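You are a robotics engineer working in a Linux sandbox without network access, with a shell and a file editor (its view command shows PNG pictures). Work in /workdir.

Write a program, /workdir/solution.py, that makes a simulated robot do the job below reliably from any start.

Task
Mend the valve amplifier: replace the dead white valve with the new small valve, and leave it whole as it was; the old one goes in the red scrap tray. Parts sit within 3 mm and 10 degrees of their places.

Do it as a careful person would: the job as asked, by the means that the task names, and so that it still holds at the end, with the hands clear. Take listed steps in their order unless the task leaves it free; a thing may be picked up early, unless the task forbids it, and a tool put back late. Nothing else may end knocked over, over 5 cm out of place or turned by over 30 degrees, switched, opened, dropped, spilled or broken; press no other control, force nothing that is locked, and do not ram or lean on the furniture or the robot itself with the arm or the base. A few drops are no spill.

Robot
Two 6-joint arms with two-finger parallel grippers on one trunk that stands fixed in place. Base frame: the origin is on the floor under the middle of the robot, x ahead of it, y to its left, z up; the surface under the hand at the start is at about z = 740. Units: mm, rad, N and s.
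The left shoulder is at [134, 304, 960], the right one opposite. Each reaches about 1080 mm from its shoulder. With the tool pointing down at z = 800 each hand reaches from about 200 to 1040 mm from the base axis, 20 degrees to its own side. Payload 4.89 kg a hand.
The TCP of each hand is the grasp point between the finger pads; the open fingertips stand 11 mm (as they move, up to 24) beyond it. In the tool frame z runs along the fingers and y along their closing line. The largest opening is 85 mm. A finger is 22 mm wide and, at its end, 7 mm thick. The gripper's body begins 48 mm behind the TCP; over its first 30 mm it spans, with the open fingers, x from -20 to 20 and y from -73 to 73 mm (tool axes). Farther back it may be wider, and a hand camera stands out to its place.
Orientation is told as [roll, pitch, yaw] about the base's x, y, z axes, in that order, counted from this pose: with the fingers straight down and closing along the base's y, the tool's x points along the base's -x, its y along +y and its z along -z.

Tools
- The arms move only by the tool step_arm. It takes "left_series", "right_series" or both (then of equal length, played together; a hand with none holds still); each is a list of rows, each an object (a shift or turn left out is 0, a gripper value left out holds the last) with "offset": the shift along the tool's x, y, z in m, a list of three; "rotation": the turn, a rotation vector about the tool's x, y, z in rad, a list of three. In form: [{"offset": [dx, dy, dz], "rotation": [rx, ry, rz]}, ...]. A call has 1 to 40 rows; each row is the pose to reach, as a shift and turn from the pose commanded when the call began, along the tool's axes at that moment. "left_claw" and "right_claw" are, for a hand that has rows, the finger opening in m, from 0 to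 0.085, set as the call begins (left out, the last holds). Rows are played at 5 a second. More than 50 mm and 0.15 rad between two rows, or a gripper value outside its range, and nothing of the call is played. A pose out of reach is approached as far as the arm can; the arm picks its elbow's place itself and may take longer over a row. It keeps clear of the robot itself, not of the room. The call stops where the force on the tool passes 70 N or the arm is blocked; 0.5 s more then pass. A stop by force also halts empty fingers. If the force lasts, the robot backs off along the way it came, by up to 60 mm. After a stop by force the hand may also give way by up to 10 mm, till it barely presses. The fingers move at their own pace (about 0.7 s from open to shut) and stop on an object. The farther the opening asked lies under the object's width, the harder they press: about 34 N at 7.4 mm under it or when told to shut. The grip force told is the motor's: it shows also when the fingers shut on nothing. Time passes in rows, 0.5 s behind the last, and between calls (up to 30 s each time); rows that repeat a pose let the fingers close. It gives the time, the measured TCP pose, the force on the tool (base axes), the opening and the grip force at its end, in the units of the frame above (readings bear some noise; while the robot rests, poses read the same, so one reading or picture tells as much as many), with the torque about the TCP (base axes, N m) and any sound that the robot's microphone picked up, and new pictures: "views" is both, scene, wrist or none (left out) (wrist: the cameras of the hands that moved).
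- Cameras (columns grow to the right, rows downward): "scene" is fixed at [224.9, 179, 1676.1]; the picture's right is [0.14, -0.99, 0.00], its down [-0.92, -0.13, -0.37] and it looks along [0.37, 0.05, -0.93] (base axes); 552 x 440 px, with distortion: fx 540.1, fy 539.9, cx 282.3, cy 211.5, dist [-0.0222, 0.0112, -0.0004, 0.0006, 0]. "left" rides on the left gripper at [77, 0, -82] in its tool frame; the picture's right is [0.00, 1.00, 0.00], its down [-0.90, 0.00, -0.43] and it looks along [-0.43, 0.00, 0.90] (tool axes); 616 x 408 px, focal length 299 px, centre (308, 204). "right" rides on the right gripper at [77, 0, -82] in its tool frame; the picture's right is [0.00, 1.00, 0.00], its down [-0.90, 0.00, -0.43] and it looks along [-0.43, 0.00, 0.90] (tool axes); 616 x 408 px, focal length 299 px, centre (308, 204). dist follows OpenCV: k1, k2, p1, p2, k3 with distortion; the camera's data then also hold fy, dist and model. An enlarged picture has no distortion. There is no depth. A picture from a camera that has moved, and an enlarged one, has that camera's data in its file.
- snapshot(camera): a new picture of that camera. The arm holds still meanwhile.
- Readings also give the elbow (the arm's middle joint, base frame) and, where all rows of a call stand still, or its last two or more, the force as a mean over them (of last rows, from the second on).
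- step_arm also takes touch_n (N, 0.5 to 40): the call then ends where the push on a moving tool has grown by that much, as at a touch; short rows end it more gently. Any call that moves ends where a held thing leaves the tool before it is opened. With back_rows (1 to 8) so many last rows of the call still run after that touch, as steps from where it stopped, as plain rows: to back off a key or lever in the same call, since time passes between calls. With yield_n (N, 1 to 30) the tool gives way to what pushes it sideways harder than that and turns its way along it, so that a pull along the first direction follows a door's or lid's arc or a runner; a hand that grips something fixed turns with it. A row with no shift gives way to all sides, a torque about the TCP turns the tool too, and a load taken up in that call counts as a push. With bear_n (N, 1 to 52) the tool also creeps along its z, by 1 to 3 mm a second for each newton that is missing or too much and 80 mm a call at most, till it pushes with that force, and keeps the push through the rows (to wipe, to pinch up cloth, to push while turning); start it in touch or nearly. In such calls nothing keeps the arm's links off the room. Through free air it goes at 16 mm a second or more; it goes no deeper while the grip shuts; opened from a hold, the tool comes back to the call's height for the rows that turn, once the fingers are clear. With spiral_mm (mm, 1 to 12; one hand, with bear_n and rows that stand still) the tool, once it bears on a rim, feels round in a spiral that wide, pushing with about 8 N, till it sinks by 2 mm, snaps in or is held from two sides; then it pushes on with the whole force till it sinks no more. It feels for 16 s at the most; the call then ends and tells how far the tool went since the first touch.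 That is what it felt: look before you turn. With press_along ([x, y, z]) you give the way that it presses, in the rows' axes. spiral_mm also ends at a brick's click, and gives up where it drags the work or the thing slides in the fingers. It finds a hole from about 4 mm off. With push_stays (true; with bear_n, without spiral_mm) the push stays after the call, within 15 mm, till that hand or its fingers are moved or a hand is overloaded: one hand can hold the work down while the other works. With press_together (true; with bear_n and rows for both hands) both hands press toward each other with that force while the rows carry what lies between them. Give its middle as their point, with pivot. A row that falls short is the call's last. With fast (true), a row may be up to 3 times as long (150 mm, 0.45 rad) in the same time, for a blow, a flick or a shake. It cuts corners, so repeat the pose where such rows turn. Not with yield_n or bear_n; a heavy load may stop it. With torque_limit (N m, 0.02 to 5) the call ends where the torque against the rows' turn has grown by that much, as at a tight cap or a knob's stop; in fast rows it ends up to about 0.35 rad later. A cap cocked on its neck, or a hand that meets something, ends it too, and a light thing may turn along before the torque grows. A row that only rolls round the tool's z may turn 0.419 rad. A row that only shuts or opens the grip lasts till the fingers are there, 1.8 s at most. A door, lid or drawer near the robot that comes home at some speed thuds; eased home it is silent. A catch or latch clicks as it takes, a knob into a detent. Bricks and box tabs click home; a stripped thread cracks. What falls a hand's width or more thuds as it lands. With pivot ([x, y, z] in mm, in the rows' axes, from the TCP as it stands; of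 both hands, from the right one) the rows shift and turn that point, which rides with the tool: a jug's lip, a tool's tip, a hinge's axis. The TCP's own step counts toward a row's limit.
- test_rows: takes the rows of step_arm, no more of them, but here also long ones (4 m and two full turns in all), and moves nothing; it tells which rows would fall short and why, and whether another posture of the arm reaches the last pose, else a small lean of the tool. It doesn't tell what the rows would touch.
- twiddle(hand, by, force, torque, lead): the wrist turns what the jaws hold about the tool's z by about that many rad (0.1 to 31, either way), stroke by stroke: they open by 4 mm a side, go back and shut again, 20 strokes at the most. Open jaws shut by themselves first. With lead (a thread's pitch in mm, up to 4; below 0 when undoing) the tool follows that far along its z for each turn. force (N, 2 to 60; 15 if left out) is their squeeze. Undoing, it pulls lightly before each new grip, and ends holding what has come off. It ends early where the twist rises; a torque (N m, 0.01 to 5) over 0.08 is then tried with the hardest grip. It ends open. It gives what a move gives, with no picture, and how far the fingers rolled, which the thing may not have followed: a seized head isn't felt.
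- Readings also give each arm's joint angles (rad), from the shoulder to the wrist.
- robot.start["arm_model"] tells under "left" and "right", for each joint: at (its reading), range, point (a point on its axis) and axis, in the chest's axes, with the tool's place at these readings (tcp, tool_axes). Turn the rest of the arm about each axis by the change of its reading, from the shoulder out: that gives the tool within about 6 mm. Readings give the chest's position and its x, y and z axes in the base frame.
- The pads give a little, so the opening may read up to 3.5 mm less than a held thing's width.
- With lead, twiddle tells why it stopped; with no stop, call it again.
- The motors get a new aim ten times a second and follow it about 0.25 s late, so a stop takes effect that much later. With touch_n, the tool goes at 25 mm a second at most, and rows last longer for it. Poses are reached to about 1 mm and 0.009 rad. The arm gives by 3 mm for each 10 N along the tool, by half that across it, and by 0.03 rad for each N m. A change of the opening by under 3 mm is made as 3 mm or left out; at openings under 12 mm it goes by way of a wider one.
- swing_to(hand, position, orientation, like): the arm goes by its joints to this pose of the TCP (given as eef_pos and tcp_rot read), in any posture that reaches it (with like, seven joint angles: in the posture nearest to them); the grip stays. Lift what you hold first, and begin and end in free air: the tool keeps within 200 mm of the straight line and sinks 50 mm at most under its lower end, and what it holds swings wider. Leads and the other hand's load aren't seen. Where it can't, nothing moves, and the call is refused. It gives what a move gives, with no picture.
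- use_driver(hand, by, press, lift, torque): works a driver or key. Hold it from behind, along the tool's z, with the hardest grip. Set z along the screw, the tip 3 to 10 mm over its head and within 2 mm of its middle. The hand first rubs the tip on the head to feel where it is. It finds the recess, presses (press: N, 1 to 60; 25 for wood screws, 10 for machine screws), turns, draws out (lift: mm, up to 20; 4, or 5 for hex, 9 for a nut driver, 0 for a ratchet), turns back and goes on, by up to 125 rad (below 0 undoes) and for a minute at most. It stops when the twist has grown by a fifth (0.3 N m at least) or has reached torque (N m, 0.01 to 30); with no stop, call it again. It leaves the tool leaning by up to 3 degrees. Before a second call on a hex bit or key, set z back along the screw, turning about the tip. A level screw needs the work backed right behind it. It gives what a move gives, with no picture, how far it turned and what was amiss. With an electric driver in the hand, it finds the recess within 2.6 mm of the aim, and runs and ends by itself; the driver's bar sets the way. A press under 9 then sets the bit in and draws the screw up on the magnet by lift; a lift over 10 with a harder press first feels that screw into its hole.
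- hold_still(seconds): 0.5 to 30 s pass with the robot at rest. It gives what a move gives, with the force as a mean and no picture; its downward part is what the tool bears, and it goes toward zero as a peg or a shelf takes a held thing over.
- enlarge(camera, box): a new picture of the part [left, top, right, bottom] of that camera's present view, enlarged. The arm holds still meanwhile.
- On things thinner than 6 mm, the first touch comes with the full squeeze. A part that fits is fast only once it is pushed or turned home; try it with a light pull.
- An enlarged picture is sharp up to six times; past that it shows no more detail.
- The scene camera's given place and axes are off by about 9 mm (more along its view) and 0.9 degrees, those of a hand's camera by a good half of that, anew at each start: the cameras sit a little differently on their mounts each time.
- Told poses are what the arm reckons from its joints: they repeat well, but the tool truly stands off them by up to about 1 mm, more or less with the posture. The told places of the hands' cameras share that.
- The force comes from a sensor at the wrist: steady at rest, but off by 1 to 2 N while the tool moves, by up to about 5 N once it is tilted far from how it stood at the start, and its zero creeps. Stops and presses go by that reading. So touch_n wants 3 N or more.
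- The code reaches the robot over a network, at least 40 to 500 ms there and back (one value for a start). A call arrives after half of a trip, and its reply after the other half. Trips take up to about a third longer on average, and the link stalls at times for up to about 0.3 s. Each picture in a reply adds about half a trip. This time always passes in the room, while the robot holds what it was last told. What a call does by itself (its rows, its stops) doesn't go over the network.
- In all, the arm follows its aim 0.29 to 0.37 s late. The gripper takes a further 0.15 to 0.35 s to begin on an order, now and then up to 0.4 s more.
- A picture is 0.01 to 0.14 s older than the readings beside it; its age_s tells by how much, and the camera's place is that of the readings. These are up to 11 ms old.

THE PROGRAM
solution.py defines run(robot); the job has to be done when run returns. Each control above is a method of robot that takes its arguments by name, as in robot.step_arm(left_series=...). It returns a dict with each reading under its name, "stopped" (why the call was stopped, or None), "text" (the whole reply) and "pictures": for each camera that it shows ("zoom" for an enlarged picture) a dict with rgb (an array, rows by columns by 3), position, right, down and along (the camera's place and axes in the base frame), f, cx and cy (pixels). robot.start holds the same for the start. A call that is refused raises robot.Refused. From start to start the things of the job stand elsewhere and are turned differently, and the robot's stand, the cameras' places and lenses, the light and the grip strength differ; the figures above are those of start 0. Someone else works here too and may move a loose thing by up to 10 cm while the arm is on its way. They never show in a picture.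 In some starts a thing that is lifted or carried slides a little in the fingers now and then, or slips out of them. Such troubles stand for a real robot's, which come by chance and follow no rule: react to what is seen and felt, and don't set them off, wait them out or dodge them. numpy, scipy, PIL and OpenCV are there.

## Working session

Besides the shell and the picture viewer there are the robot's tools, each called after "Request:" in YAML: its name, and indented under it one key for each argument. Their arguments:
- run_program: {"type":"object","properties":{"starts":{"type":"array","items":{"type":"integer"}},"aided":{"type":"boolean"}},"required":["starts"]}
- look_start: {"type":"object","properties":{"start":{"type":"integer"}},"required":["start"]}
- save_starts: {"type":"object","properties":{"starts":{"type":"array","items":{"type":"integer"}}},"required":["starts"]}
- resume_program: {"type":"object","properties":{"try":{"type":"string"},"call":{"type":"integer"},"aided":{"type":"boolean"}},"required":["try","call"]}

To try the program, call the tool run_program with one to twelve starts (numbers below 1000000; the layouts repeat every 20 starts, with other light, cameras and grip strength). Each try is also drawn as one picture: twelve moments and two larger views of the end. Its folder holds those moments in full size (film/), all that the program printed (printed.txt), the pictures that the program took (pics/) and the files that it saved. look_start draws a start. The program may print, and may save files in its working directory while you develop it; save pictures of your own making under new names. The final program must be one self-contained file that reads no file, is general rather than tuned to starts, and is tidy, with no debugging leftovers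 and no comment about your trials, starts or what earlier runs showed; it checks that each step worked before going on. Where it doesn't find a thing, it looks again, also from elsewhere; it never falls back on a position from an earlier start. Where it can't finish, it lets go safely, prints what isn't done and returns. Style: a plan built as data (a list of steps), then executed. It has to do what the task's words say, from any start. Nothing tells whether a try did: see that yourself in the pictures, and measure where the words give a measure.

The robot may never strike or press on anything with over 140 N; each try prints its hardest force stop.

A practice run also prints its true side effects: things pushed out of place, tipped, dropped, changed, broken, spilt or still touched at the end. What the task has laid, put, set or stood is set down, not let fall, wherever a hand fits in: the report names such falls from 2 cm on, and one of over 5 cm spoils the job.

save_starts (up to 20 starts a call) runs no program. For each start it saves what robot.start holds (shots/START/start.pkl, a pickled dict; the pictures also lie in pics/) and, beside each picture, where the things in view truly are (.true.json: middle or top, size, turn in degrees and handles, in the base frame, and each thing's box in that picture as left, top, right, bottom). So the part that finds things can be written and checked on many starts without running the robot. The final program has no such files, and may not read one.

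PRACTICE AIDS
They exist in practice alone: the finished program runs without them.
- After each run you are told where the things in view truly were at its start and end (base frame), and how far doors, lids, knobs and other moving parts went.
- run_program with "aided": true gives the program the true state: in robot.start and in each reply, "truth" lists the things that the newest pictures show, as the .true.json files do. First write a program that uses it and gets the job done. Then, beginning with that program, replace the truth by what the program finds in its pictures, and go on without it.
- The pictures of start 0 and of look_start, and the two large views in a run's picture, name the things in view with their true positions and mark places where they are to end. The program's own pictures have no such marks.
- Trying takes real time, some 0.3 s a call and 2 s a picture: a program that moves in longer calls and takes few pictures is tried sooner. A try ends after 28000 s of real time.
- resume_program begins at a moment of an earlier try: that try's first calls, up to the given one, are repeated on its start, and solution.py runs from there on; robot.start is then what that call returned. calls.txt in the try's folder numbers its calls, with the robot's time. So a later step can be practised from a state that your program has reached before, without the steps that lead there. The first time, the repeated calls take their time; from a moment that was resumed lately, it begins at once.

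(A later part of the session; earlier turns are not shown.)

```bash
cd /workdir && cat dev/p3_job.py; cat dev/hook.py; cat dev/build.sh; cat dev/lg
```

```text
# ------------------------------------------------------------------------------------- the job

@dataclass(eq=False)
class Part:
    name: str
    kind: Kind
    where: str  # "socket", "loose" (in it, not home), "standing", "lying", "tray", "hand" or "lost"
    pose: np.ndarray = None

    @property
    def gape(self):
        return 2 * self.kind.girth + 16


# A way that a thing may be found: as this template, on these things, within reach of centre.
Haunt = namedtuple("Haunt", "where template shown centre reach", defaults=[(), None, None])


class Job:
    """What is known of the bench, and the moves of the repair."""

    def __init__(self, robot):
        self.arm, self.spare, self.room = Arm(robot, "left"), Arm(robot, "right"), Room()
        self.pilot = Pilot(self.arm, self.room)
        self.eyes = Eyes(self.pilot)
        self.can = Part("can", CAN, "socket")
        self.old = Part("dead valve", VALVE, "socket")
        self.new = Part("new valve", VALVE, "lost")
        self.socket = self.block = self.tray = self.held = self.grip = None
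        self.overviews = []

    # ---- bookkeeping

    def near(self, x, y, z=TABLE):
        """A point counted from the socket: x away from the amplifier's front, y to the left."""
        return place(self.socket, (-x, -y, z - DECK))

    def seat(self, part):
        return moved(self.socket, Z * part.kind.seat)

    def held_pose(self):
        return self.arm.pose @ inverse(self.grip)

    def note(self, part, where, pose=None):
        part.where, part.pose = where, part.pose if pose is None else pose
        self.room.forget(part.name)
        if where not in ("hand", "lost"):
            self.room.put_part(part.name, part.kind, part.pose)
        if self.held is part and where != "hand":
            self.held, self.pilot.load = None, np.zeros((0, 4))

    def note_grip(self, part, grip):
        self.note(part, "hand")
        self.held, self.grip, self.pilot.load = part, grip, part_balls(part.kind, inverse(grip))

    def note_socket(self, pose):
        self.socket = frame((*pose[:2, 3], DECK), Z, pose[:3, 0])
        body = moved(self.socket, -Z * DECK) @ spin(math.pi)
        self.room.put("chassis", body, CHASSIS)
        self.room.put("fittings", body, FITTINGS)
        self.pilot.crossings = [self.near(-170, y)[:2] for y in (0, 170)]
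        for part in (self.can, self.old):
            if part.where == "socket":
                self.note(part, "socket", self.seat(part))

    def note_block(self, pose):
        self.block = pose
        self.room.put("block", pose, [((0, 0, 11), (30, 30, 11), 0)])

    def note_tray(self, pose):
        self.tray = pose
        self.room.put("tray", pose, TRAY_WALLS)

    # ---- looking

    def masked(self, view, shown=()):
        return view.without(self.room.boxes(("table", "trunk", "wall", "unseen", *shown)), 3.0)

    def glance(self, template, pose, shown, reach=12.0):
        """Look from where the hand is at a thing that ought to be at about this pose."""
        centre = place(pose, template.centre)
        view = self.masked(self.eyes.shoot(centre, template.size + reach + 10), shown)
        return search([view], template, centre, reach, 3, template.yaw_of(pose), 0.3 if reach < 20 else math.pi)

    def confirm(self, haunt, pose):
        """Go and look closely at a thing that ought to be at about this pose: its pose, or None."""
        self.eyes.visit(place(pose, haunt.template.centre), 240)
        found = self.glance(haunt.template, pose, haunt.shown, 27.0)
        return found.pose if found.score > haunt.template.least else None

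    def locate(self, name, haunts, middles):
        """Look for a thing about these points, then from other sides. Returns its haunt and pose."""
        for yaw, around in itertools.product((0.0, 1.0, -1.0), middles):
            with contextlib.suppress(NoRoom):
                self.eyes.visit(around, 300 if self.held else 400, yaw)
                view, finds = self.eyes.shoot(around), []
                for haunt in haunts:
                    seen = self.masked(view, haunt.shown)
                    for _ in range(2):
                        found = search([seen], haunt.template, *(haunt[3:] if haunt.reach else (around, 220)))
                        finds.append((haunt.template.least - found.score, haunt, found.pose))
                        seen = seen.without([(found.pose @ rigid(haunt.template.centre), np.zeros(3), 30)])
                for doubt, haunt, pose in sorted(finds, key=lambda find: find[0])[:3]:
                    pose = self.confirm(haunt, pose) if doubt < 0.08 else None
                    if pose is not None:
                        return haunt, pose
        raise Trouble("the %s is not to be seen" % name)

    def refind(self, name, haunt, last, usual):
        self.room.forget(name)
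        pose = None if last is None else self.confirm(haunt, last)
        return pose if pose is not None else self.locate(name, [haunt], [usual if last is None else last[:3, 3]])[1]

    def find_block(self):
        self.note_block(self.refind("block", Haunt("", BLOCK), self.block, self.near(20, 300)))

    def find_tray(self):
        self.note_tray(self.refind("tray", Haunt("", TRAY, [self.old.name]), self.tray, self.near(20, -190)))

    def haunts(self, part):
        deck = (["chassis"], self.near(38, 55), (85, 170))
        if part is self.can:
            return [Haunt("standing", standing_can(TABLE)), Haunt("standing", standing_can(DECK), *deck),
                    Haunt("lying", lying_can(TABLE)), Haunt("lying", lying_can(DECK), *deck)]
        tray = [Haunt("tray", lying_valve(TRAY_FLOOR), ["tray"], self.tray[:3, 3], 50)] if part is self.old else []
        return tray + [Haunt("lying", lying_valve(TABLE)), Haunt("lying", lying_valve(DECK), *deck)]

    def find(self, part):
        """Look for a part: where it was last, then all over the bench."""
        last, haunts = part.pose, self.haunts(part)
        same = [haunt for haunt in haunts if haunt.where == part.where
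                and abs(haunt.template.laid(0)[2, 3] - last[2, 3]) < 10]
        self.note(part, "lost")
        pose = self.confirm(same[0], last) if same else None
        if pose is not None:
            return self.note(part, same[0].where, pose)
        middles = [self.near(0, 280), self.near(-120, 40), self.near(60, -130)]
        if last is not None:
            middles.insert(0, np.r_[middle(part.kind, last)[:2], TABLE])
        haunt, pose = self.locate(part.name, haunts, middles)
        self.note(part, haunt.where, pose)

    def portrait(self, part, pose, own=False):
        drum = part.kind.drum
        return self.eyes.shoot(place(pose, Z * (drum.low + drum.high) / 2), (drum.high - drum.low) * 0.6 + 22, own)

    def sight(self, part, pose, spread=(3.0, 3.0, 0.5)):
        """From where the hand is: how well an upright part shows near this pose, its pose, the view."""
        view = self.portrait(part, pose)
        return (*align(view, part.kind.drum, sliding(pose), spread), view)

    def inspect(self, spread=(0.6, 0.4, 5.0, 0.02), slides=(0, -7, 7, -14, -21)):
        """Measure how the held part sits in the fingers, which it may have slid through."""
        part, tool, inside = self.held, self.arm.pose, inverse(self.grip)
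        view, best = self.portrait(part, self.held_pose(), True), Find(0.3, None)
        for slide in slides:
            found = align(view, part.kind.drum, lambda v: tool @ rigid(v[:3] * [1, 1, 0], Y * v[3])
                          @ inside @ rigid(Z * (slide + v[2])), spread)
            if found.score > best.score + 0.08:
                best = found
        if best.pose is not None:
            self.note_grip(part, inverse(best.pose) @ tool)
        return view

    def free_spots(self, wish, radius):
        """Bare places on the bench before the amplifier, with their costs."""
        for x, y in itertools.product(range(-120, -211, -30), range(-135, 331, 45)):
            spot = self.near(x, y)
            probes = (spot + lattice(*[np.linspace(-radius, radius, 7)] * 2, [0]))[None]
            bare = any(view.means(probes).grain[0] < 0.02 for view in self.overviews)
            if bare and self.room.clearance(np.array([[*spot, radius]]), ("table",)) > 0:
                yield math.hypot(x - wish[0], y - wish[1]) / 100, spot

    # ---- places and grips, as lists of (cost, pose)

    def stands(self, part):
        """Where a part may be stood up: the can on the bare bench, a valve in the block."""
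        spots = sorted(self.free_spots((-165, -45), 45), key=lambda spot: spot[0])[:6] if part is self.can else [
            (0.0, self.block[:3, 3] + Z * (BLOCK_TOP - SPIGOT - TABLE))]
        return [(cost, rigid(spot, Z * yaw)) for cost, spot in spots for yaw in circle(24)]

    def beds(self):
        """Where the dead valve may be laid in the tray."""
        yaw, (x, y) = bearing(self.tray[:3, 0]), self.tray[:2, 3]
        return [(abs(turn), lying(VALVE, x, y, yaw + half + turn, TRAY_FLOOR))
                for half in (0, math.pi) for turn in degrees(0, 12, -12, 24, -24)]

    @staticmethod
    def placings(places, grip, hover):
        """Options to put a part down with this grip; a lying one is rolled till the hand is on top."""
        for cost, pose in places:
            if pose[2, 2] < 0.5:
                pose = pose @ spin(-bearing(-grip[:3, 2]))
            yield Option(cost, [moved(pose @ grip, Z * hover), pose @ grip, backed(pose @ grip, 55)], pose)

    def sequel(self, part, places):
        """A function that tells what it costs to put the part at one of these places with a grip."""
        known = {}

        def cost(grip):
            key = tuple(np.round(grip[2, [0, 2, 3]], 1))
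            if key not in known:
                best = self.pilot.choose(self.placings(places, grip, 40), part.gape - 6, (part.name,))
                known[key] = best.cost if best else math.inf
            return known[key]

        return cost

    @staticmethod
    def top_grips(part, facing, turns):
        """Grips from above with the camera toward facing, give or take turns; leaning only at need."""
        pivot = rigid(top_grip(part.kind)[:3, 3])
        for turn, lean, way in itertools.product(turns, degrees(0, 4, 8, 12), circle(4)):
            if lean or not way:
                tilt = pivot @ rigid(turn=heading(way) * lean) @ inverse(pivot)
                yield (abs(turn) + lean * (6 if way % math.pi else 12),
                       spin(facing + turn - bearing(part.pose[:3, 0])) @ tilt @ top_grip(part.kind))

    # ---- handling

    def approach(self, part, grips, lift, sequel=None):
        """Take the open fingers to just before the part, for the best of these grips; return that grip."""
        options = [Option(cost, [backed(part.pose @ grip, 55), part.pose @ grip, moved(part.pose @ grip, Z * lift)], grip)
                   for cost, grip in grips]
        inside = (self.old.name, self.new.name) if part is self.can and part.where in ("socket", "loose") else ()
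        return self.pilot.reach(options, part.gape, (part.name, *inside), sequel=sequel).note

    def grasp(self, part, grip, lift):
        """From just before the part: go in, shut the fingers and lift it."""
        goal, upright = part.pose @ grip, part.pose[2, 2] > 0.5
        self.arm.line(backed(goal, 40), rest=1)
        blocked = self.arm.line(goal, 5.0, touch_n=10)
        if not blocked:
            self.arm.fingers(2 * part.kind.radius - 10)
        if blocked or not 2 * part.kind.radius - 4 < self.arm.opening < 2 * part.kind.girth + 4:
            self.arm.fingers(part.gape)
            self.arm.line(backed(goal, 55), 10.0)
            raise Trouble("the fingers did not get the %s" % part.name)
        self.note_grip(part, squared(inverse(part.pose) @ self.arm.pose))
        self.inspect((2.0, 0.7, 0.4, 0.02) if upright else (1.0, 0.7, 3.0, 0.03), [0])
        loose = moved(self.arm.aim, Z * 16)
        self.arm.play(between(self.arm.aim, loose, 2.5, 0.1) + between(loose, moved(self.arm.aim, Z * lift), 12, 0.1))
        self.check_held()

    def check_held(self):
        part = self.held
        if part and self.arm.opening < 2 * part.kind.radius - 5:
            self.note(part, "lost", self.held_pose())
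            raise Trouble("the %s has slipped out of the fingers" % part.name)

    def carry(self, places, hover, ignore=()):
        """Bring the held part over the best of these places; return that place."""
        try:
            return self.pilot.reach(self.placings(places, self.grip, hover), None, ignore, self.held.gape - 6).note
        finally:
            self.check_held()

    def feel_down(self, goal, beyond):
        """Go down to goal and on, slowly at the end. Returns how far short of goal it touched, or None."""
        slow = moved(goal, Z * 4)
        rows = between(self.arm.aim, slow, 4.0, 0.05) + between(slow, moved(goal, -Z * beyond), 1.3, 0.05)
        touched = self.arm.play(rows, touch_n=5)
        self.check_held()
        return float((self.arm.pose - goal)[2, 3]) if touched else None

    def set_down(self, pose, where):
        """The held part hangs over its place: lower it till it rests there, and let go."""
        self.inspect()
        goal = pose @ self.grip
        self.arm.line(moved(goal, Z * min(24.0, (self.arm.aim - goal)[2, 3])), rest=1)
        short = self.feel_down(goal, 12.0)
        print("set down short", short)
        if short is None or short > 8:
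            self.arm.line(moved(goal, Z * 35), 10.0)
            raise Trouble("the %s found no footing" % self.held.name)
        self.release(where, pose)

    def release(self, where, pose):
        part = self.held
        self.arm.fingers(part.gape - 6)
        self.note(part, where, pose)
        self.arm.line(backed(self.arm.aim, 55), 10.0, rest=1)

    def pick_up(self, part, places):
        """Pick a lying part up so that the hand can put it at one of these places."""
        rolls = degrees(0, 8, -8, 16, -16, 24, -24)
        try:
            grips = side_grips(part.kind, degrees(35, 45, 27, 19, 11), rolls)
            grip, fit = self.approach(part, grips, 40, self.sequel(part, places)), True
        except NoRoom:
            grips = side_grips(part.kind, degrees(0, 12, -12, 24, -24, 36, -36, 46, -46), rolls)
            grip, fit = self.approach(part, grips, 40), False
        template = (lying_valve if part.kind is VALVE else lying_can)(part.pose[2, 3] - part.kind.girth)
        seen = self.glance(template, part.pose, (part.name, "chassis"))
        if seen.score < 0.45 or np.linalg.norm(middle(part.kind, seen.pose) - middle(part.kind, part.pose)) > 8:
            raise Trouble("the %s is not where it was" % part.name)
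        self.grasp(part, grip, 40)
        if not fit:
            spots = sorted(self.free_spots((-165, 180), 70), key=lambda spot: spot[0])[:5]
            self.set_down(self.carry([(cost + 0.1 * abs(wrap(yaw)), lying(part.kind, *spot[:2], yaw))
< truncated 61 characters > for yaw in circle(12)], 35), "lying")

    def stand_up(self, part):
        """Get a part that is lying, lost or in the hand to stand."""
        for _ in range(2):
            if part.where in ("lost", "lying"):
                self.find(part)
            if part.where == "lying":
                self.pick_up(part, self.stands(part))
        if part.where == "hand":
            now = bearing(self.held_pose()[:3, 0])
            pose = self.carry([(cost + 0.2 * abs(wrap(bearing(pose[:3, 0]) - now)), pose)
                               for cost, pose in self.stands(part)], 35)
            if part is not self.can and self.glance(BLOCK, self.block, ["block"]).score < 0.3:
                self.find_block()
                raise Trouble("the block is not where it was")
            self.set_down(pose, "standing")

    def press(self, force, rows=3, **options):
        self.arm.play([self.arm.aim] * rows, bear_n=force, press_along=(-self.arm.aim[2, :3]).tolist(), **options)
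        self.check_held()

    def push_home(self, part):
        """The held part hangs over the socket: lower it, feel it in and press till it clicks."""
        seated = self.seat(part) @ self.grip
        short = self.feel_down(seated, 5.0)
        print("short", short)
        if short is not None and short > 6:
            self.press(6, spiral_mm=4)
            short = (self.arm.pose - seated)[2, 3]
            print("after spiral", short)
        if short is not None and short > 6:
            self.arm.line(moved(self.arm.aim, Z * 12), 4.0)
            raise Trouble("the %s does not go in" % part.name)
        self.arm.heard = ""
        self.press(30, 6)
        print("pushed", (self.arm.pose - seated)[2, 3], self.arm.heard)
        if not any(sound in self.arm.heard for sound in ("snap", "click")):
            raise Trouble("the %s did not click" % part.name)
        self.release("socket", self.seat(part))

    # ---- the steps

    def survey(self):
        self.spare.line(moved(attitude(0), (420, -350, 1100)), 45, 0.14)
        self.room.put("unseen", np.eye(4), [((900, 200, TABLE), (600, 600, 265), 0)])
        for x, y in ((680, 170), (800, 170), (560, 170), (680, 0), (680, 300)):
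            around = np.array([x, y, TABLE])
            self.eyes.visit(around, 470, pitch=0.25)
            self.overviews = [self.eyes.shoot(around)]
            found = search(self.overviews, standing_can(DECK), around, 280, 4)
            if found.score > 0.55:
                break
        else:
            raise Trouble("the blue can is not to be seen")
        self.note_socket(found.pose @ spin(math.pi))
        for x, y in ((90, -90), (40, 250)):
            self.eyes.visit(self.near(x, y), 430)
            self.overviews.append(self.eyes.shoot(self.near(x, y)))
        views = [self.masked(view) for view in self.overviews]
        wall = search(views[-1:], WALL, self.near(0, 500), (0, 220), 4, 0, 0.1)
        leaflet = search(views, LEAFLET, self.near(220, 60), (100, 200), 8, 0, 0.3)
        if wall.score > 0.4:
            self.room.put("wall", wall.pose, [((0, 500, 0), (2000, 500, 2000), 0)])
        self.room.put("leaflet", leaflet.pose, [((10, 0, 148), (12, 214, 152), 0)])
        self.room.forget("unseen")

    def calibrate(self):
        views, target = [], self.near(0, 0, DECK + 60)
        for yaw, pitch, distance, aside in (
                (1.5, 0, 175, (0, 0)), (0.4, 0.1, 230, (0.65, -0.1)), (0, -0.1, 300, (0, -0.3)),
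                (-0.4, 0.1, 230, (-0.65, -0.1)), (-1.5, 0, 175, (0, 0)), (0, 0, 175, (0, 0))):
            self.eyes.visit(target, distance, yaw, pitch, aside)
            views.append(self.eyes.shoot(target, 65))
        found = calibrate(views, self.seat(self.can))
        if found.score < 0.6:
            self.eyes.error[:] = 0
            raise Trouble("the views of the can do not agree")
        self.note_socket(found.pose)

    def find_things(self):
        right, left = self.overviews[-2:]
        block = search([self.masked(left)], BLOCK, self.near(0, 300), (250, 170))
        tray = search([self.masked(right)], TRAY, self.near(0, -190), (250, 150))
        self.note_block(block.pose) if block.score > BLOCK.least else self.find_block()
        self.note_tray(tray.pose) if tray.score > TRAY.least else self.find_tray()
        valve = search([self.masked(left)], lying_valve(TABLE), self.near(0, 250), (280, 220))
        self.note(self.new, "lying", valve.pose) if valve.score > 0.8 else self.find(self.new)

    def remove_can(self):
        can = self.can
        if can.where == "socket":
            grip = self.approach(can, self.top_grips(can, bearing(self.socket[:3, 0]), degrees(0, 20, -20)), 100)
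            self.grasp(can, grip, 100)
        self.stand_up(can)

    def read_key(self):
        old = self.old
        for yaw in degrees(0, 30, -30, 120, -120):
            self.eyes.visit(place(old.pose, Z * 25), 170, yaw, -0.25)
            score, pose, view = self.sight(old, self.seat(old), (1.0, 1.0, 1.0))
            found = stripe(view, pose)
            if score > 0.4 and found.score > 0.5:
                return self.note_socket(frame(self.socket[:3, 3], Z, found.pose[:3, 0]))
        raise Trouble("the dead valve's stripe is not to be seen")

    def scrap_old(self):
        old = self.old
        if old.where != "hand":
            self.find_tray()
        if old.where == "socket":
            grips = [(cost + 0.2 * abs(wrap(yaw)), spin(yaw) @ grip) for yaw in circle(18)
                     for cost, grip in side_grips(VALVE, degrees(35, 28, 42, 20, 12))]
            self.grasp(old, self.approach(old, grips, 25, self.sequel(old, self.beds())), 25)
        for _ in range(2):
            if old.where in ("lost", "lying"):
                self.find(old)
            if old.where == "lying":
                self.pick_up(old, self.beds())
        if old.where == "hand":
            pose = self.carry(self.beds(), 45)
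            if self.glance(TRAY, self.tray, ["tray"]).score < 0.35:
                self.find_tray()
                raise Trouble("the tray is not where it was")
            self.set_down(pose, "tray")
            self.find(old)
        if old.where != "tray":
            raise Trouble("the dead valve is not in the tray")

    def stand_new(self):
        if self.new.where != "hand":
            self.find_block()
        self.stand_up(self.new)

    def fit_new(self):
        new = self.new
        if new.where != "hand":
            self.stand_up(new)
            for yaw in degrees(180, 290, 70, 235, 125, 0):
                self.approach(new, self.top_grips(new, yaw, degrees(0, 20, -20, 40, -40)), 30)
                score, pose, view = self.sight(new, new.pose)
                found = stripe(view, pose)
                if score > 0.4 and found.score > 0.5:
                    break
            else:
                raise Trouble("the new valve's stripe is not to be seen")
            self.note(new, "standing", found.pose)
            turns = degrees(0, 15, -15, 30, -30, 45, -45)
            grip = self.approach(new, self.top_grips(new, bearing(new.pose[:3, 0]), turns), 30)
            score, pose, view = self.sight(new, new.pose)
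            self.note(new, "standing", pose)
            self.grasp(new, grip, 30)
        self.carry([(0.0, self.seat(new))], 30)
        for _ in range(3):
            view = self.inspect()
            found = stripe(view, self.held_pose())
            if found.score > 0.5:
                self.note_grip(new, inverse(found.pose) @ self.arm.pose)
            hover = moved(self.seat(new), Z * 20)
            if np.abs(place(self.held_pose(), ring(16, 0)) - place(hover, ring(16, 0)))[:, :2].max() < 0.5:
                break
            self.arm.line(hover @ self.grip, rest=2)
        self.push_home(new)

    def fit_can(self):
        can = self.can
        if can.where != "hand":
            self.stand_up(can)
            turns = degrees(0, 20, -20, 45, -45, 90, -90)
            grip = self.approach(can, self.top_grips(can, bearing(can.pose[:3, 0]), turns), 30)
            score, pose, view = self.sight(can, can.pose)
            if score < 0.5:
                self.note(can, "lost")
                raise Trouble("the can is not where it was")
            self.note(can, "standing", pose)
            self.grasp(can, grip, 30)
        seat = self.carry([(0.0, self.seat(can))], 105, (self.new.name,))
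        self.inspect()
        self.arm.line(moved(seat @ self.grip, Z * 94), rest=1)
        self.arm.line(moved(seat @ self.grip, Z * 22), 5.0, rest=2, touch_n=6)
        self.inspect()
        self.arm.line(moved(seat @ self.grip, Z * 20), rest=1)
        self.push_home(can)

    def finish(self):
        self.eyes.visit(self.near(0, 0, DECK + 60), 260, pitch=0.0)
        score, pose, _ = self.sight(self.can, self.seat(self.can), (2, 2, 5))
        print("can", score, (pose - self.socket)[:3, 3])


Step = namedtuple("Step", "name action tries")

PLAN = [
    Step("survey the bench", Job.survey, 2),
    Step("find the socket", Job.calibrate, 2),
    Step("find the tray, the block and the new valve", Job.find_things, 2),
    Step("take the can off and stand it aside", Job.remove_can, 2),
    Step("find the way round that the socket is keyed", Job.read_key, 2),
    Step("lay the dead valve in the red tray", Job.scrap_old, 2),
    Step("stand the new valve in its block", Job.stand_new, 2),
    Step("push the new valve home", Job.fit_new, 2),
    Step("put the can back on", Job.fit_can, 2),
    Step("check the work and draw back", Job.finish, 1),
]


def run(robot):
    job = Job(robot)
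    for number, step in enumerate(PLAN):
        for _ in range(step.tries):
            try:
                step.action(job)
                break
            except Trouble as trouble:
                print("%s: %s" % (step.name, trouble))
        else:
            print("Not done: " + "; ".join(left.name for left in PLAN[number:]))
            return
    print("The valve is replaced.")


# ---- development only
import pickle as _pk, traceback as _tb, time as _time
_log = open("log.txt", "w"); _shots = []; _truth = {}; _now = [0.0]; _calls = [0]
np.set_printoptions(precision=1, suppress=True, linewidth=200)
_print = print
def _say(*a):
    _print("[%3d %5.1f]" % (_calls[0], _now[0]), *a, file=_log, flush=True)
def print(*a):
    _say("PRINT", *a); _print(*a)
def _pp(p):
    return "%s z%s x%s" % (p[:3, 3], np.round(p[:3, 2] * 100).astype(int), np.round(p[:3, 0] * 100).astype(int))
class _Robot:
    def __init__(s, r): s._r = r; s.start = r.start; s.Refused = r.Refused; s._t(r.start)
    def _t(s, rep):
        for t in rep.get("truth", []) or []:
            if t["name"] in ("new small valve", "dead white valve", "blue shielding can", "valve block", "red scrap tray"):
                v = (t["centre"], t["yaw"], t["tilt"])
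                if _truth.get(t["name"]) != v: _say("   truth", t["name"], *v)
                _truth[t["name"]] = v
    def __getattr__(s, n):
        f = getattr(s._r, n)
        def g(**k):
            _calls[0] += 1
            rep = f(**k); _now[0] = rep.get("t", _now[0])
            if n == "step_arm":
                rows = k.get("left_series") or k.get("right_series")
                _say("  arm", len(rows), {a: b for a, b in k.items() if "series" not in a and a != "press_along"}, rep["left_eef_pos"], rep["left_tcp_rot"], "F", rep["left_ft_force"], "o", rep["left_opening"], rep["stopped"] or "", rep.get("heard", ""))
            s._t(rep)
            return rep
        return g
_shoot = Eyes.shoot
def _shoot2(self, *a, **k):
    v = _shoot(self, *a, **k); v.n = len(_shots); v.tool = self.arm.pose; v.opening = self.arm.opening; v.marks = []; v.call = _calls[0]; _shots.append(v); return v
Eyes.shoot = _shoot2
_search, _align, _stripe, _calibrate = search, align, stripe, calibrate
def search(views, t, *a, **k):
    f = _search(views, t, *a, **k)
    _say("  search", [v.n for v in views], list(t.probes)[0], "%.2f" % f.score, place(f.pose, t.centre), "%.0f" % math.degrees(t.yaw_of(f.pose)))
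    for v in views: v.marks.append(("s", f.score, v.project(place(f.pose, np.vstack(list(t.probes.values()))))))
    return f
def align(v, drum, *a, **k):
    f = _align(v, drum, *a, **k)
    _say("  align", v.n, "%.2f" % f.score, _pp(f.pose))
    v.marks.append(("a", f.score, v.project(place(f.pose, outline(drum, place(inverse(f.pose), v.pose[:3, 3]))[0]))))
    return f
def stripe(v, pose):
    f = _stripe(v, pose)
    _say("  stripe", v.n, "%.2f" % f.score, "%.1f" % math.degrees(bearing(f.pose[:3, 0])))
    v.marks.append(("t", f.score, v.project(place(f.pose, lattice([16], [0], range(16, 36, 3))))))
    return f
def calibrate(views, can):
    f = _calibrate(views, can); e = views[0].mount_error
    _say("  calibrate %.2f" % f.score, _pp(f.pose), e[:3], np.degrees(e[3:]))
    return f
def _wrap(cls, name):
    f = getattr(cls, name)
    def g(self, *a, **k):
        t0 = _time.process_time(); r = f(self, *a, **k)
        if name == "reach": _say(" reach cost %.2f" % r.cost, _pp(r.poses[0]), "cpu %.1f" % (_time.process_time() - t0))
        if name == "note_grip": _say(" held", a[0].name, "in tool", _pp(inverse(a[1])))
        if name == "note" and a[1] != "hand": _say(" note", a[0].name, a[1], "" if a[0].pose is None else "mid %s z%s" % (middle(a[0].kind, a[0].pose), np.round(100 * a[0].pose[:3, 2])))
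        return r
    setattr(cls, name, g)
_wrap(Pilot, "reach"); _wrap(Job, "note_grip"); _wrap(Job, "note")
def _named(step):
    def act(job):
        _say("STEP", step.name); _jobs[:] = [job]; return step.action(job)
    return step._replace(action=act)
_jobs = []
PLAN = [_named(s) for s in PLAN]
_run = run
def run(robot):
    try:
        _run(_Robot(robot))
    except Exception:
        _say(_tb.format_exc()); raise
    finally:
        _pk.dump([dict(rgb=v.rgb.astype(np.uint8), told=v.told, error=v.mount_error.copy(), f=v.focal, centre=v.centre, scale=v.scale, tool=v.tool, opening=v.opening,
                       marks=v.marks, call=v.call, blind=np.packbits(np.isnan(v.soft[..., 0]))) for v in _shots], open("shots.pkl", "wb"))
        if _jobs: _pk.dump(dict(groups=_jobs[0].room.groups, angles=_jobs[0].arm.angles, aim=_jobs[0].arm.aim, load=_jobs[0].pilot.load, crossings=_jobs[0].pilot.crossings), open("state.pkl", "wb"))
#!/bin/bash
cd /workdir; cat dev/p1_motion.py dev/p2_vision.py dev/p3_job.py > /tmp/final.py
if [ "$1" = final ]; then cp /tmp/final.py solution.py; else cat /tmp/final.py dev/hook.py $1 > solution.py; fi
python -m py_compile solution.py && rm -rf __pycache__ && wc -l /tmp/final.py
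#!/bin/bash
# lg run from to  [all]
f=$(ls -d /workdir/runs/$1 | head -1)/log.txt
awk -v a=${2:-0} -v b=${3:-9999} '{s=substr($0,2,3)+0; if (substr($0,1,1)!="[" || (s>=a && s<=b)) print}' $f | { if [ -z "$4" ]; then grep -v "  arm .*o [0-9.]*  *$"; else cat; fi; } | sed 's/the force on the tool changed by as much as was asked.*/TOUCH/; s/  */ /g' | cut -c1-${W:-170}
```

```bash
cd /workdir && dev/lg 014_start0 0 999 | cut -c1-190; ls runs/014_start0 runs/014_start0/film | head -40
```

```text
[ 0 0.0] truth new small valve [561.0, 504.0, 756.0] -46.0 92
[ 0 0.0] truth blue shielding can [575.0, 215.0, 841.0] -90.0 0
[ 0 0.0] truth dead white valve [575.0, 215.0, 839.0] -90.0 0
[ 0 0.0] truth red scrap tray [541.0, 18.0, 756.0] -101.0 0
[ 0 0.0] truth valve block [705.0, 522.0, 751.0] -90.0 0
[ 0 0.0] STEP survey the bench
[ 2 5.8] reach cost 0.10 [ 642.9 169.8 1102.4] z[-25 0 -97] x[-97 0 25] cpu 0.0
[ 3 5.8] search [0] rim 0.83 [578.8 209.6 795. ] 0
[ 3 5.8] note can socket mid [578.8 209.6 841. ] z[ 0. 0. 100.]
[ 3 5.8] note dead valve socket mid [578.8 209.6 839. ] z[ 0. 0. 100.]
[ 4 8.2] reach cost 3.02 [ 671.8 119.4 1064.4] z[-34 0 -94] x[-94 0 34] cpu 0.5
[ 6 11.4] reach cost 0.05 [ 621.8 459.4 1064.4] z[-34 0 -94] x[-94 0 34] cpu 0.0
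[ 7 11.4] search [2] bench 0.69 [577.5 687.2 740. ] -0
[ 7 11.4] search [0, 1, 2] foot 0.63 [795.5 280.1 740. ] 1
[ 7 11.4] STEP find the socket
[ 8 15.9] reach cost 0.19 [578.9 211. 930.7] z[ 0 0 -100] x[ -7 -100 0] cpu 0.0
[ 10 18.9] reach cost 0.10 [646.8 102.7 952.6] z[ -9 -4 -100] x[-92 -39 10] cpu 0.0
[ 12 21.4] reach cost 0.05 [ 588.1 209.4 1071.2] z[ 10 0 -100] x[-100 0 -10] cpu 0.0
[ 14 23.7] reach cost 0.06 [647.1 316.3 953. ] z[ -9 4 -100] x[-92 39 10] cpu 0.0
[ 16 26.7] reach cost 0.09 [578.9 208.3 930.7] z[ 0 0 -100] x[ -7 100 0] cpu 0.0
[ 18 30.3] reach cost 0.15 [580.2 209.6 930.7] z[ 0 0 -100] x[-100 0 0] cpu 0.0
[ 19 30.3] search [3] rim 0.82 [581.2 217.2 795. ] 0
[ 19 30.3] search [4] rim 0.85 [580. 207.8 795. ] 0
[ 19 30.3] search [5] rim 0.81 [577.3 208.7 795. ] 0
[ 19 30.3] search [6] rim 0.85 [574.6 210.8 795. ] 0
[ 19 30.3] search [7] rim 0.78 [569.8 212.6 795. ] 0
[ 19 30.3] search [8] rim 0.83 [577. 210.5 795. ] 0
[ 19 30.3] align 3 0.78 [581.1 218.3 793.1] z[ 0 0 100] x[-100 0 0]
[ 19 30.3] align 4 0.84 [580.2 212.3 792.1] z[ 0 0 100] x[-100 0 0]
[ 19 30.3] align 5 0.73 [579.7 209. 791. ] z[ 0 0 100] x[-100 0 0]
[ 19 30.3] align 6 0.91 [575.5 207.1 792.7] z[ 0 0 100] x[-100 0 0]
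[ 19 30.3] align 7 0.78 [570.8 211.2 793. ] z[ 0 0 100] x[-100 0 0]
[ 19 30.3] align 8 0.82 [579. 210.3 792.8] z[ 0 0 100] x[-100 0 0]
[ 19 30.3] calibrate 0.86 [575.5 215.3 795.1] z[ 0 0 100] x[-100 0 0] [ 3.4 -0.9 -1.8] [0.4 0.6 0.1]
[ 19 30.3] note can socket mid [575.5 215.3 841. ] z[ 0. 0. 100.]
[ 19 30.3] note dead valve socket mid [575.5 215.3 839. ] z[ 0. 0. 100.]
[ 19 30.3] STEP find the tray, the block and the new valve
[ 19 30.3] search [2] hole 0.72 [706. 521.8 740. ] 1
[ 19 30.3] search [1] floor 0.71 [543. 20.7 740. ] -11
[ 19 30.3] search [2] base 0.89 [560.1 504.2 756. ] -127
[ 19 30.3] note new valve lying mid [560.1 504.2 756. ] z[-60. -80. 0.]
[ 19 30.3] STEP take the can off and stand it aside
[ 20 36.2] reach cost 0.01 [575.5 215.3 918. ] z[ 0 0 -100] x[-100 0 0] cpu 0.0
[ 23 41.9] held can in tool [-0.3 -0. 68.2] z[ 0 0 -100] x[100 0 0]
[ 24 41.9] align 9 0.95 [576.3 214.9 795.3] z[ 1 0 100] x[-100 0 1]
[ 24 41.9] held can in tool [-1.1 -0.3 67.9] z[ -1 0 -100] x[100 0 -1]
[ 25 45.7] arm 14 {} [575.1, 215.4, 963.0] [0.002, 0.0, 0.0] F [-0.8, 0.2, -0.4] o 40.3 pop
[ 25 45.7] truth blue shielding can [575.0, 215.0, 941.0] -90.0 0
[ 26 49.3] truth blue shielding can [423.0, 170.0, 821.0] -90.0 1
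[ 26 49.3] reach cost 0.19 [423.7 170.6 842.8] z[ 1 0 -100] x[-100 0 -1] cpu 0.1
[ 27 49.3] align 10 0.97 [425.4 170. 775.4] z[ -1 0 100] x[-100 0 -1]
[ 27 49.3] align 10 0.97 [425.4 170. 775.3] z[ -1 0 100] x[-100 0 -1]
[ 27 49.3] align 10 0.97 [425.3 170. 775.4] z[ -1 0 100] x[-100 0 -1]
[ 27 49.3] align 10 0.61 [426.9 169.8 771.2] z[ -3 0 100] x[-100 0 -3]
[ 27 49.3] align 10 0.97 [425.4 170. 775.3] z[ 0 0 100] x[-100 0 0]
[ 27 49.3] held can in tool [-1.3 0. 67.9] z[ -1 0 -100] x[100 0 -1]
[ 28 50.8] truth blue shielding can [424.0, 170.0, 810.0] -90.0 1
[ 29 53.7] arm 18 {'touch_n': 5} [423.9, 170.3, 808.2] [-0.002, -0.005, 0.0] F [-0.7, -0.5, 0.9] o 40.3 stopped in row 12 (left hand): TOUCH
[ 29 53.7] truth blue shielding can [424.0, 170.0, 786.0] -90.0 0
[ 29 53.7] PRINT set down short 0.262700844472306
[ 30 55.4] note can standing mid [425.5 170.3 786. ] z[ 0. 0. 100.]
[ 31 57.6] STEP find the way round that the socket is keyed
[ 32 59.6] reach cost 0.02 [561.3 215.2 890.8] z[ 25 0 -97] x[-97 0 -25] cpu 0.0
[ 33 59.6] align 11 1.00 [575.8 215.3 797.2] z[ 0 0 100] x[-100 0 0]
[ 33 59.6] stripe 11 1.23 179.9
[ 33 59.6] note dead valve socket mid [575.5 215.3 839. ] z[ 0. 0. 100.]
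[ 33 59.6] STEP lay the dead valve in the red tray
[ 34 62.9] reach cost 0.09 [564. 20.6 875.3] z[-34 0 -94] x[-94 0 34] cpu 0.1
[ 35 62.9] search [12] floor 0.82 [542.1 18.3 740. ] -11
[ 36 69.9] reach cost 1.69 [532.3 179.1 889.5] z[ 63 53 -57] x[-44 -37 -82] cpu 3.3
[ 39 75.6] arm 3 {'left_claw': 0.019} [566.9, 208.0, 858.4] [-0.009, -0.958, 0.707] F [-0.2, 3.5, 2.9] o 28.8 pop
[ 39 75.6] held dead valve in tool [44.6 -0. 45.1] z[-82 0 -58] x[ 44 65 -62]
[ 40 75.6] align 13 0.75 [576.6 215.7 797. ] z[ -1 0 100] x[-100 0 -1]
[ 40 75.6] held dead valve in tool [43.1 -0.1 45.4] z[-81 0 -58] x[ 44 65 -62]
[ 41 78.2] truth dead white valve [575.0, 215.0, 864.0] -90.0 0
[ 42 84.1] truth dead white valve [541.0, 18.0, 806.0] -101.0 91
[ 42 84.1] reach cost 1.47 [560.2 14.8 816.9] z[-57 11 -81] x[-80 16 58] cpu 0.2
[ 43 84.1] search [14] floor 0.58 [544.7 17.6 740. ] -11
[ 44 84.1] align 15 0.96 [499. 26.7 806.7] z[ 98 -19 -3] x[14 63 76]
[ 44 84.1] align 15 0.96 [499. 26.7 806.7] z[ 98 -19 -3] x[14 63 76]
[ 44 84.1] align 15 0.37 [507. 25. 806.3] z[ 98 -19 -2] x[14 63 76]
[ 44 84.1] align 15 0.36 [485.6 29.3 806.7] z[ 98 -19 -2] x[14 63 76]
[ 44 84.1] align 15 0.40 [485.5 29.3 806.5] z[ 98 -19 -2] x[14 63 76]
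[ 44 84.1] held dead valve in tool [44.5 0.2 44.6] z[-83 0 -56] x[ 43 65 -63]
[ 45 85.8] truth dead white valve [542.0, 19.0, 784.0] -102.0 90
[ 46 88.8] arm 18 {'touch_n': 5} [560.5, 14.8, 771.1] [-0.002, 0.604, -0.195] F [-0.8, -0.9, 0.6] o 28.8 stopped in row 12 (left hand): TOUCH
[ 46 88.8] truth dead white valve [542.0, 19.0, 760.0] -101.0 90
[ 46 88.8] PRINT set down short -0.6248604944385079
[ 47 90.5] truth dead white valve [541.0, 12.0, 760.0] -100.0 92
[ 47 90.5] note dead valve tray mid [542.1 18.3 760. ] z[ 98. -19. 0.]
[ 48 92.7] truth dead white valve [541.0, 10.0, 760.0] -98.0 92
[ 48 92.7] note dead valve lost mid [542.1 18.3 760. ] z[ 98. -19. 0.]
[ 49 94.5] reach cost 0.03 [563.1 18.2 895.3] z[-34 0 -94] x[-94 0 34] cpu 0.0
[ 50 94.5] search [16] base 0.94 [547.5 11.1 760. ] -9
[ 50 94.5] note dead valve tray mid [547.5 11.1 760. ] z[ 99. -16. 0.]
[ 50 94.5] STEP stand the new valve in its block
[ 51 99.1] reach cost 0.46 [726.1 495. 872.8] z[-34 20 -92] x[-94 0 34] cpu 0.1
[ 52 99.1] search [17] hole 0.79 [704.8 522.3 740. ] -1
[ 52 99.1] note new valve lost mid [560.1 504.2 756. ] z[-60. -80. 0.]
[ 53 101.3] reach cost 0.05 [581.1 504.1 891.3] z[-34 0 -94] x[-94 0 34] cpu 0.0
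[ 54 101.3] search [18] base 0.95 [561.3 505.8 756. ] -125
[ 54 101.3] note new valve lying mid [561.3 505.8 756. ] z[-57. -82. 0.]
[ 55 107.4] reach cost 2.45 [529. 475.1 819.6] z[ 36 30 -88] x[46 77 45] cpu 1.5
[ 56 107.4] search [19] base 0.94 [560.1 506.7 756. ] -128
[ 59 113.3] truth new small valve [560.0, 505.0, 756.0] -45.0 92
[ 59 113.3] held new valve in tool [47.9 -0. 42. ] z[-89 0 -45] x[ 45 14 -88]
[ 60 113.3] align 20 0.83 [585.6 539.9 757. ] z[-57 -82 -2] x[ -1 -1 100]
[ 60 113.3] held new valve in tool [47.2 0.4 40.7] z[-90 0 -44] x[ 44 14 -89]
[ 61 116.1] truth new small valve [560.0, 505.0, 795.0] -45.0 92
[ 62 122.5] truth new small valve [705.0, 522.0, 825.0] 168.0 1
[ 62 122.5] reach cost 0.68 [689.3 519.7 843.3] z[ 89 12 -44] x[-44 -6 -90] cpu 0.2
[ 63 122.5] search [21] hole 0.60 [707.2 523.5 740. ] -3
[ 64 122.5] align 22 0.91 [704.9 522.2 782.9] z[ 0 0 100] x[-100 0 0]
[ 64 122.5] align 22 0.26 [704.2 522.1 773.9] z[ 1 0 100] x[-100 0 1]
[ 64 122.5] align 22 0.52 [704.2 522.1 790.3] z[ 1 0 100] x[-100 0 1]
[ 64 122.5] align 22 0.27 [704.2 522. 771.3] z[ 1 0 100] x[-100 0 1]
[ 64 122.5] align 22 0.25 [704.3 522. 761.5] z[ 0 0 100] x[-100 0 0]
[ 64 122.5] held new valve in tool [46.5 0. 40.4] z[-90 0 -44] x[ 44 14 -89]
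[ 65 124.2] truth new small valve [705.0, 522.0, 814.0] 168.0 1
[ 66 126.9] arm 18 {'touch_n': 5} [688.9, 519.9, 808.8] [0.002, -1.121, 0.138] F [2.3, 2.6, 3.6] o 28.8 stopped in row 11 (left hand): TOUCH
[ 66 126.9] truth new small valve [705.0, 522.0, 791.0] 168.0 1
[ 66 126.9] PRINT set down short 1.2370379839289853
[ 67 128.7] truth new small valve [704.0, 522.0, 791.0] 168.0 0
[ 67 128.7] note new valve standing mid [704.8 522.3 791. ] z[ 0. 0. 100.]
[ 68 130.8] STEP push the new valve home
[ 69 133.7] reach cost 0.96 [701.2 521. 864.9] z[ 7 2 -100] x[-94 -34 -7] cpu 0.1
[ 70 133.7] align 23 0.76 [705.2 522. 748. ] z[ 0 0 100] x[-100 0 0]
[ 70 133.7] stripe 23 -0.01 -162.6
[ 71 137.6] reach cost 0.58 [706.1 518.7 864.9] z[ -2 7 -100] x[ 34 -94 -7] cpu 0.1
[ 72 137.6] align 24 0.80 [704.5 522.5 748. ] z[ 0 0 100] x[-100 0 0]
[ 72 137.6] stripe 24 0.00 -84.3
[ 73 144.7] reach cost 0.80 [703.5 518.7 864.9] z[ 2 7 -100] x[34 94 7] cpu 0.1
[ 74 144.7] align 25 0.51 [704.7 521.4 748. ] z[ 0 0 100] x[-100 0 0]
[ 74 144.7] stripe 25 0.70 78.6
[ 74 144.7] note new valve standing mid [704.7 521.4 791. ] z[ 0. 0. 100.]
[ 75 146.5] reach cost 0.43 [703.9 517.7 864.8] z[ 1 7 -100] x[20 98 7] cpu 0.0
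[ 76 146.5] align 26 0.55 [704.7 521.6 747.9] z[ 0 0 100] x[20 98 0]
[ 76 146.5] note new valve standing mid [704.7 521.6 790.9] z[ 0. 0. 100.]
[ 79 152.0] held new valve in tool [-4.8 -0. 61.9] z[ 7 0 -100] x[100 0 7]
[ 80 152.0] align 27 0.70 [704.9 520.7 747.8] z[ 0 0 100] x[20 98 0]
[ 80 152.0] held new valve in tool [-5.7 0.5 62. ] z[ 7 0 -100] x[100 0 7]
[ 81 154.7] truth new small valve [705.0, 522.0, 821.0] 168.0 0
[ 82 163.6] truth new small valve [575.0, 215.0, 869.0] -91.0 0
[ 83 164.8] reach cost 0.22 [574.5 214.8 888.2] z[ -7 0 -100] x[-100 0 7] cpu 0.2
[ 84 164.8] align 28 0.73 [575.5 214.8 828.4] z[ 1 0 100] x[-100 0 1]
[ 84 164.8] align 28 0.77 [575.7 214.8 828. ] z[ 1 0 100] x[-100 0 1]
[ 84 164.8] align 28 0.73 [575.2 214.9 828.9] z[ 1 0 100] x[-100 0 1]
[ 84 164.8] align 28 0.77 [575.9 214.8 827.4] z[ 0 0 100] x[-100 0 0]
[ 84 164.8] align 28 0.80 [576.2 214.8 826.8] z[ 0 0 100] x[-100 0 0]
[ 84 164.8] held new valve in tool [-4.8 0.4 59.6] z[ 7 0 -100] x[100 0 7]
[ 84 164.8] stripe 28 1.18 179.2
[ 84 164.8] held new valve in tool [-4.8 0.4 59.6] z[ 7 0 -100] x[100 1 7]
[ 85 166.4] truth new small valve [575.0, 215.0, 857.0] -90.0 0
[ 86 166.4] align 29 0.75 [575.1 215. 816.5] z[ 1 0 100] x[-100 1 1]
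[ 86 166.4] align 29 0.78 [575.3 215. 816. ] z[ 0 0 100] x[-100 1 0]
[ 86 166.4] align 29 0.75 [574.9 215. 817. ] z[ 1 0 100] x[-100 1 1]
[ 86 166.4] align 29 0.78 [575.6 215. 815.4] z[ 0 0 100] x[-100 1 0]
[ 86 166.4] align 29 0.78 [576. 215. 814.6] z[ 0 0 100] x[-100 1 0]
[ 86 166.4] held new valve in tool [-4.3 0.4 59.4] z[ 6 0 -100] x[100 1 6]
[ 86 166.4] stripe 29 1.17 179.7
[ 86 166.4] held new valve in tool [-4.3 0.4 59.4] z[ 6 0 -100] x[100 1 6]
[ 87 169.2] arm 12 {'touch_n': 5} [574.7, 214.6, 859.2] [0.004, 0.06, 0.014] F [-0.4, -0.9, 1.4] o 28.8 stopped in row 9 (left hand): TOUCH
[ 87 169.2] truth new small valve [575.0, 215.0, 840.0] -90.0 1
[ 87 169.2] PRINT short 3.609086757923478
[ 88 171.1] arm 6 {'bear_n': 30} [574.7, 215.2, 857.9] [0.004, 0.058, 0.014] F [-7.5, 1.4, 29.9] o 28.8 snap
[ 88 171.1] truth new small valve [575.0, 215.0, 839.0] -90.0 0
[ 88 171.1] PRINT pushed 2.30908675792341 snap
[ 89 173.7] note new valve socket mid [575.5 215.3 839. ] z[ 0. 0. 100.]
[ 90 175.9] STEP put the can back on
[ 91 177.9] reach cost 0.04 [425.5 170.3 863. ] z[ 0 0 -100] x[-100 0 0] cpu 0.0
[ 92 177.9] align 30 0.88 [425.3 169.9 739.5] z[ 0 0 100] x[-100 0 0]
[ 92 177.9] note can standing mid [425.3 169.9 785.5] z[ 0. 0. 100.]
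[ 95 183.8] held can in tool [ 0. -0. 68.4] z[ 0 0 -100] x[100 -1 0]
[ 96 183.8] align 31 0.92 [425.2 170.3 739.9] z[ 1 0 100] x[-100 0 1]
[ 96 183.8] held can in tool [ 0.1 -0.2 68. ] z[ -1 0 -100] x[100 -1 -1]
[ 97 186.6] truth blue shielding can [424.0, 170.0, 816.0] -90.0 0
[ 98 190.2] truth blue shielding can [573.0, 215.0, 946.0] -90.0 1
[ 98 190.2] reach cost 0.04 [575. 215.5 968. ] z[ 1 0 -100] x[-100 1 -1] cpu 0.1
[ 99 190.2] align 32 0.88 [575.1 215.2 900.8] z[ 0 0 100] x[-100 0 0]
[ 99 190.2] align 32 0.66 [576.2 215.1 896.5] z[ -2 0 100] x[-100 0 -2]
[ 99 190.2] align 32 0.87 [575.1 215.2 900.9] z[ 0 0 100] x[-100 0 0]
[ 99 190.2] align 32 0.45 [577.2 215. 893. ] z[ -3 0 100] x[-100 0 -3]
[ 99 190.2] align 32 0.41 [577.6 214.9 891.9] z[ -3 0 100] x[-100 0 -3]
[ 99 190.2] held can in tool [-0. -0. 67.4] z[ -1 0 -100] x[100 -1 -1]
[100 191.7] truth blue shielding can [573.0, 215.0, 935.0] -90.0 1
[101 195.8] truth blue shielding can [575.0, 215.0, 863.0] -90.0 1
[102 195.8] align 33 0.95 [576.2 215.2 817.4] z[ 0 0 100] x[-100 0 0]
[102 195.8] align 33 0.69 [577.7 215. 813.1] z[ -2 0 100] x[-100 0 -2]
[102 195.8] align 33 0.95 [576.2 215.2 817.4] z[ 0 0 100] x[-100 0 0]
[102 195.8] align 33 0.59 [578.3 215. 811.4] z[ -3 0 100] x[-100 0 -3]
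[102 195.8] align 33 0.47 [580. 214.9 805.8] z[ -5 0 100] x[-100 0 -5]
[102 195.8] held can in tool [ 0.1 -0. 67.6] z[ -1 0 -100] x[100 -1 -1]
[103 197.3] truth blue shielding can [574.0, 215.0, 861.0] -90.0 1
[104 199.9] arm 11 {'touch_n': 5} [575.4, 215.6, 864.2] [0.0, -0.011, -0.007] F [-0.1, -0.3, 1.6] o 40.3 stopped in row 10 (left hand): TOUCH
[104 199.9] truth blue shielding can [574.0, 216.0, 842.0] -90.0 1
[104 199.9] PRINT short 1.5676812000032214
[105 201.8] arm 6 {'bear_n': 30} [576.4, 215.3, 857.6] [-0.004, -0.01, -0.007] F [-2.6, -1.5, 21.5] o 40.3 snap
[105 201.8] truth blue shielding can [575.0, 215.0, 841.0] -90.0 0
[105 201.8] PRINT pushed -5.032318799996801 snap
[106 204.4] note can socket mid [575.5 215.3 841. ] z[ 0. 0. 100.]
[107 206.6] STEP check the work and draw back
[108 208.4] reach cost 0.03 [ 540.3 215.2 1007.4] z[ 0 0 -100] x[-100 0 0] cpu 0.0
[109 208.4] align 34 0.91 [576.7 215.2 793.5] z[ 0 0 100] x[-100 0 0]
[109 208.4] PRINT can 0.9102923274040222 [ 1.1 -0. -1.5]
[109 208.4] PRINT The valve is replaced.
runs/014_start0:
calls.txt
film
film.png
log.txt
pics
printed.txt
shots.pkl
solution.py
state.pkl

runs/014_start0/film:
00_0s.png
01_11s.png
02_36s.png
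03_49s.png
04_63s.png
05_84s.png
06_99s.png
07_122s.png
08_145s.png
09_164s.png
10_196s.png
11_209s.png
```

```bash
cd /workdir && grep -n "truncated" dev/p3_job.py; grep -n "for yaw in circle(12)" -B2 dev/p3_job.py; cat dev/layouts.py | head -30; sed -i 's/Job.\([a-z_]*\), 2),/Job.\1, 3),/' dev/p3_job.py && dev/build.sh
```

```text
301-            spots = sorted(self.free_spots((-165, 180), 70), key=lambda spot: spot[0])[:5]
302-            self.set_down(self.carry([(cost + 0.1 * abs(wrap(yaw)), lying(part.kind, *spot[:2], yaw))
303:                                      for cost, spot in spots for yaw in circle(12)], 35), "lying")
import glob,json,pickle,re,numpy as np
def layouts():
    L={}
    for s in range(20):
        T={}
        for f in glob.glob(f'/workdir/shots/{s}/pics/*.true.json'):
            for t in json.load(open(f))['things']: T.setdefault(t['name'],(t.get('centre',t.get('top')),t['yaw']))
        L[s]=T
    extra={1:{'valve block':([835,392,751],-98),'valve leaflet':([1078,178,873],-91)},2:{'valve leaflet':([1053,282,873],-92)},3:{'valve block':([633,497,751],-82),'valve leaflet':([909,328,873],-82)},
    4:{'valve leaflet':([974,245,873],-88)},5:{'valve block':([757,397,751],-119),'valve leaflet':([961,85,873],-99)},6:{'valve leaflet':([916,364,873],-85)},7:{'valve leaflet':([926,115,873],-92)},
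    8:{'valve block':([859,394,751],-75),'valve leaflet':([1170,89,873],-91)},9:{'valve leaflet':([908,223,873],-86)},10:{'valve block':([912,426,751],-60),'valve leaflet':([1162,245,873],-86)},
    11:{'valve leaflet':([1004,157,873],-97)},12:{'valve leaflet':([918,335,873],-84)},0:{'valve leaflet':([885,291,873],-89)}}
    for s,e in extra.items(): L[s].update(e)
    try:
        for s,e in json.load(open('/workdir/dev/more.json')).items():
            for k,v in e.items(): L[int(s)].setdefault(k,v)
    except FileNotFoundError: pass
    return L
1329 /tmp/final.py
```

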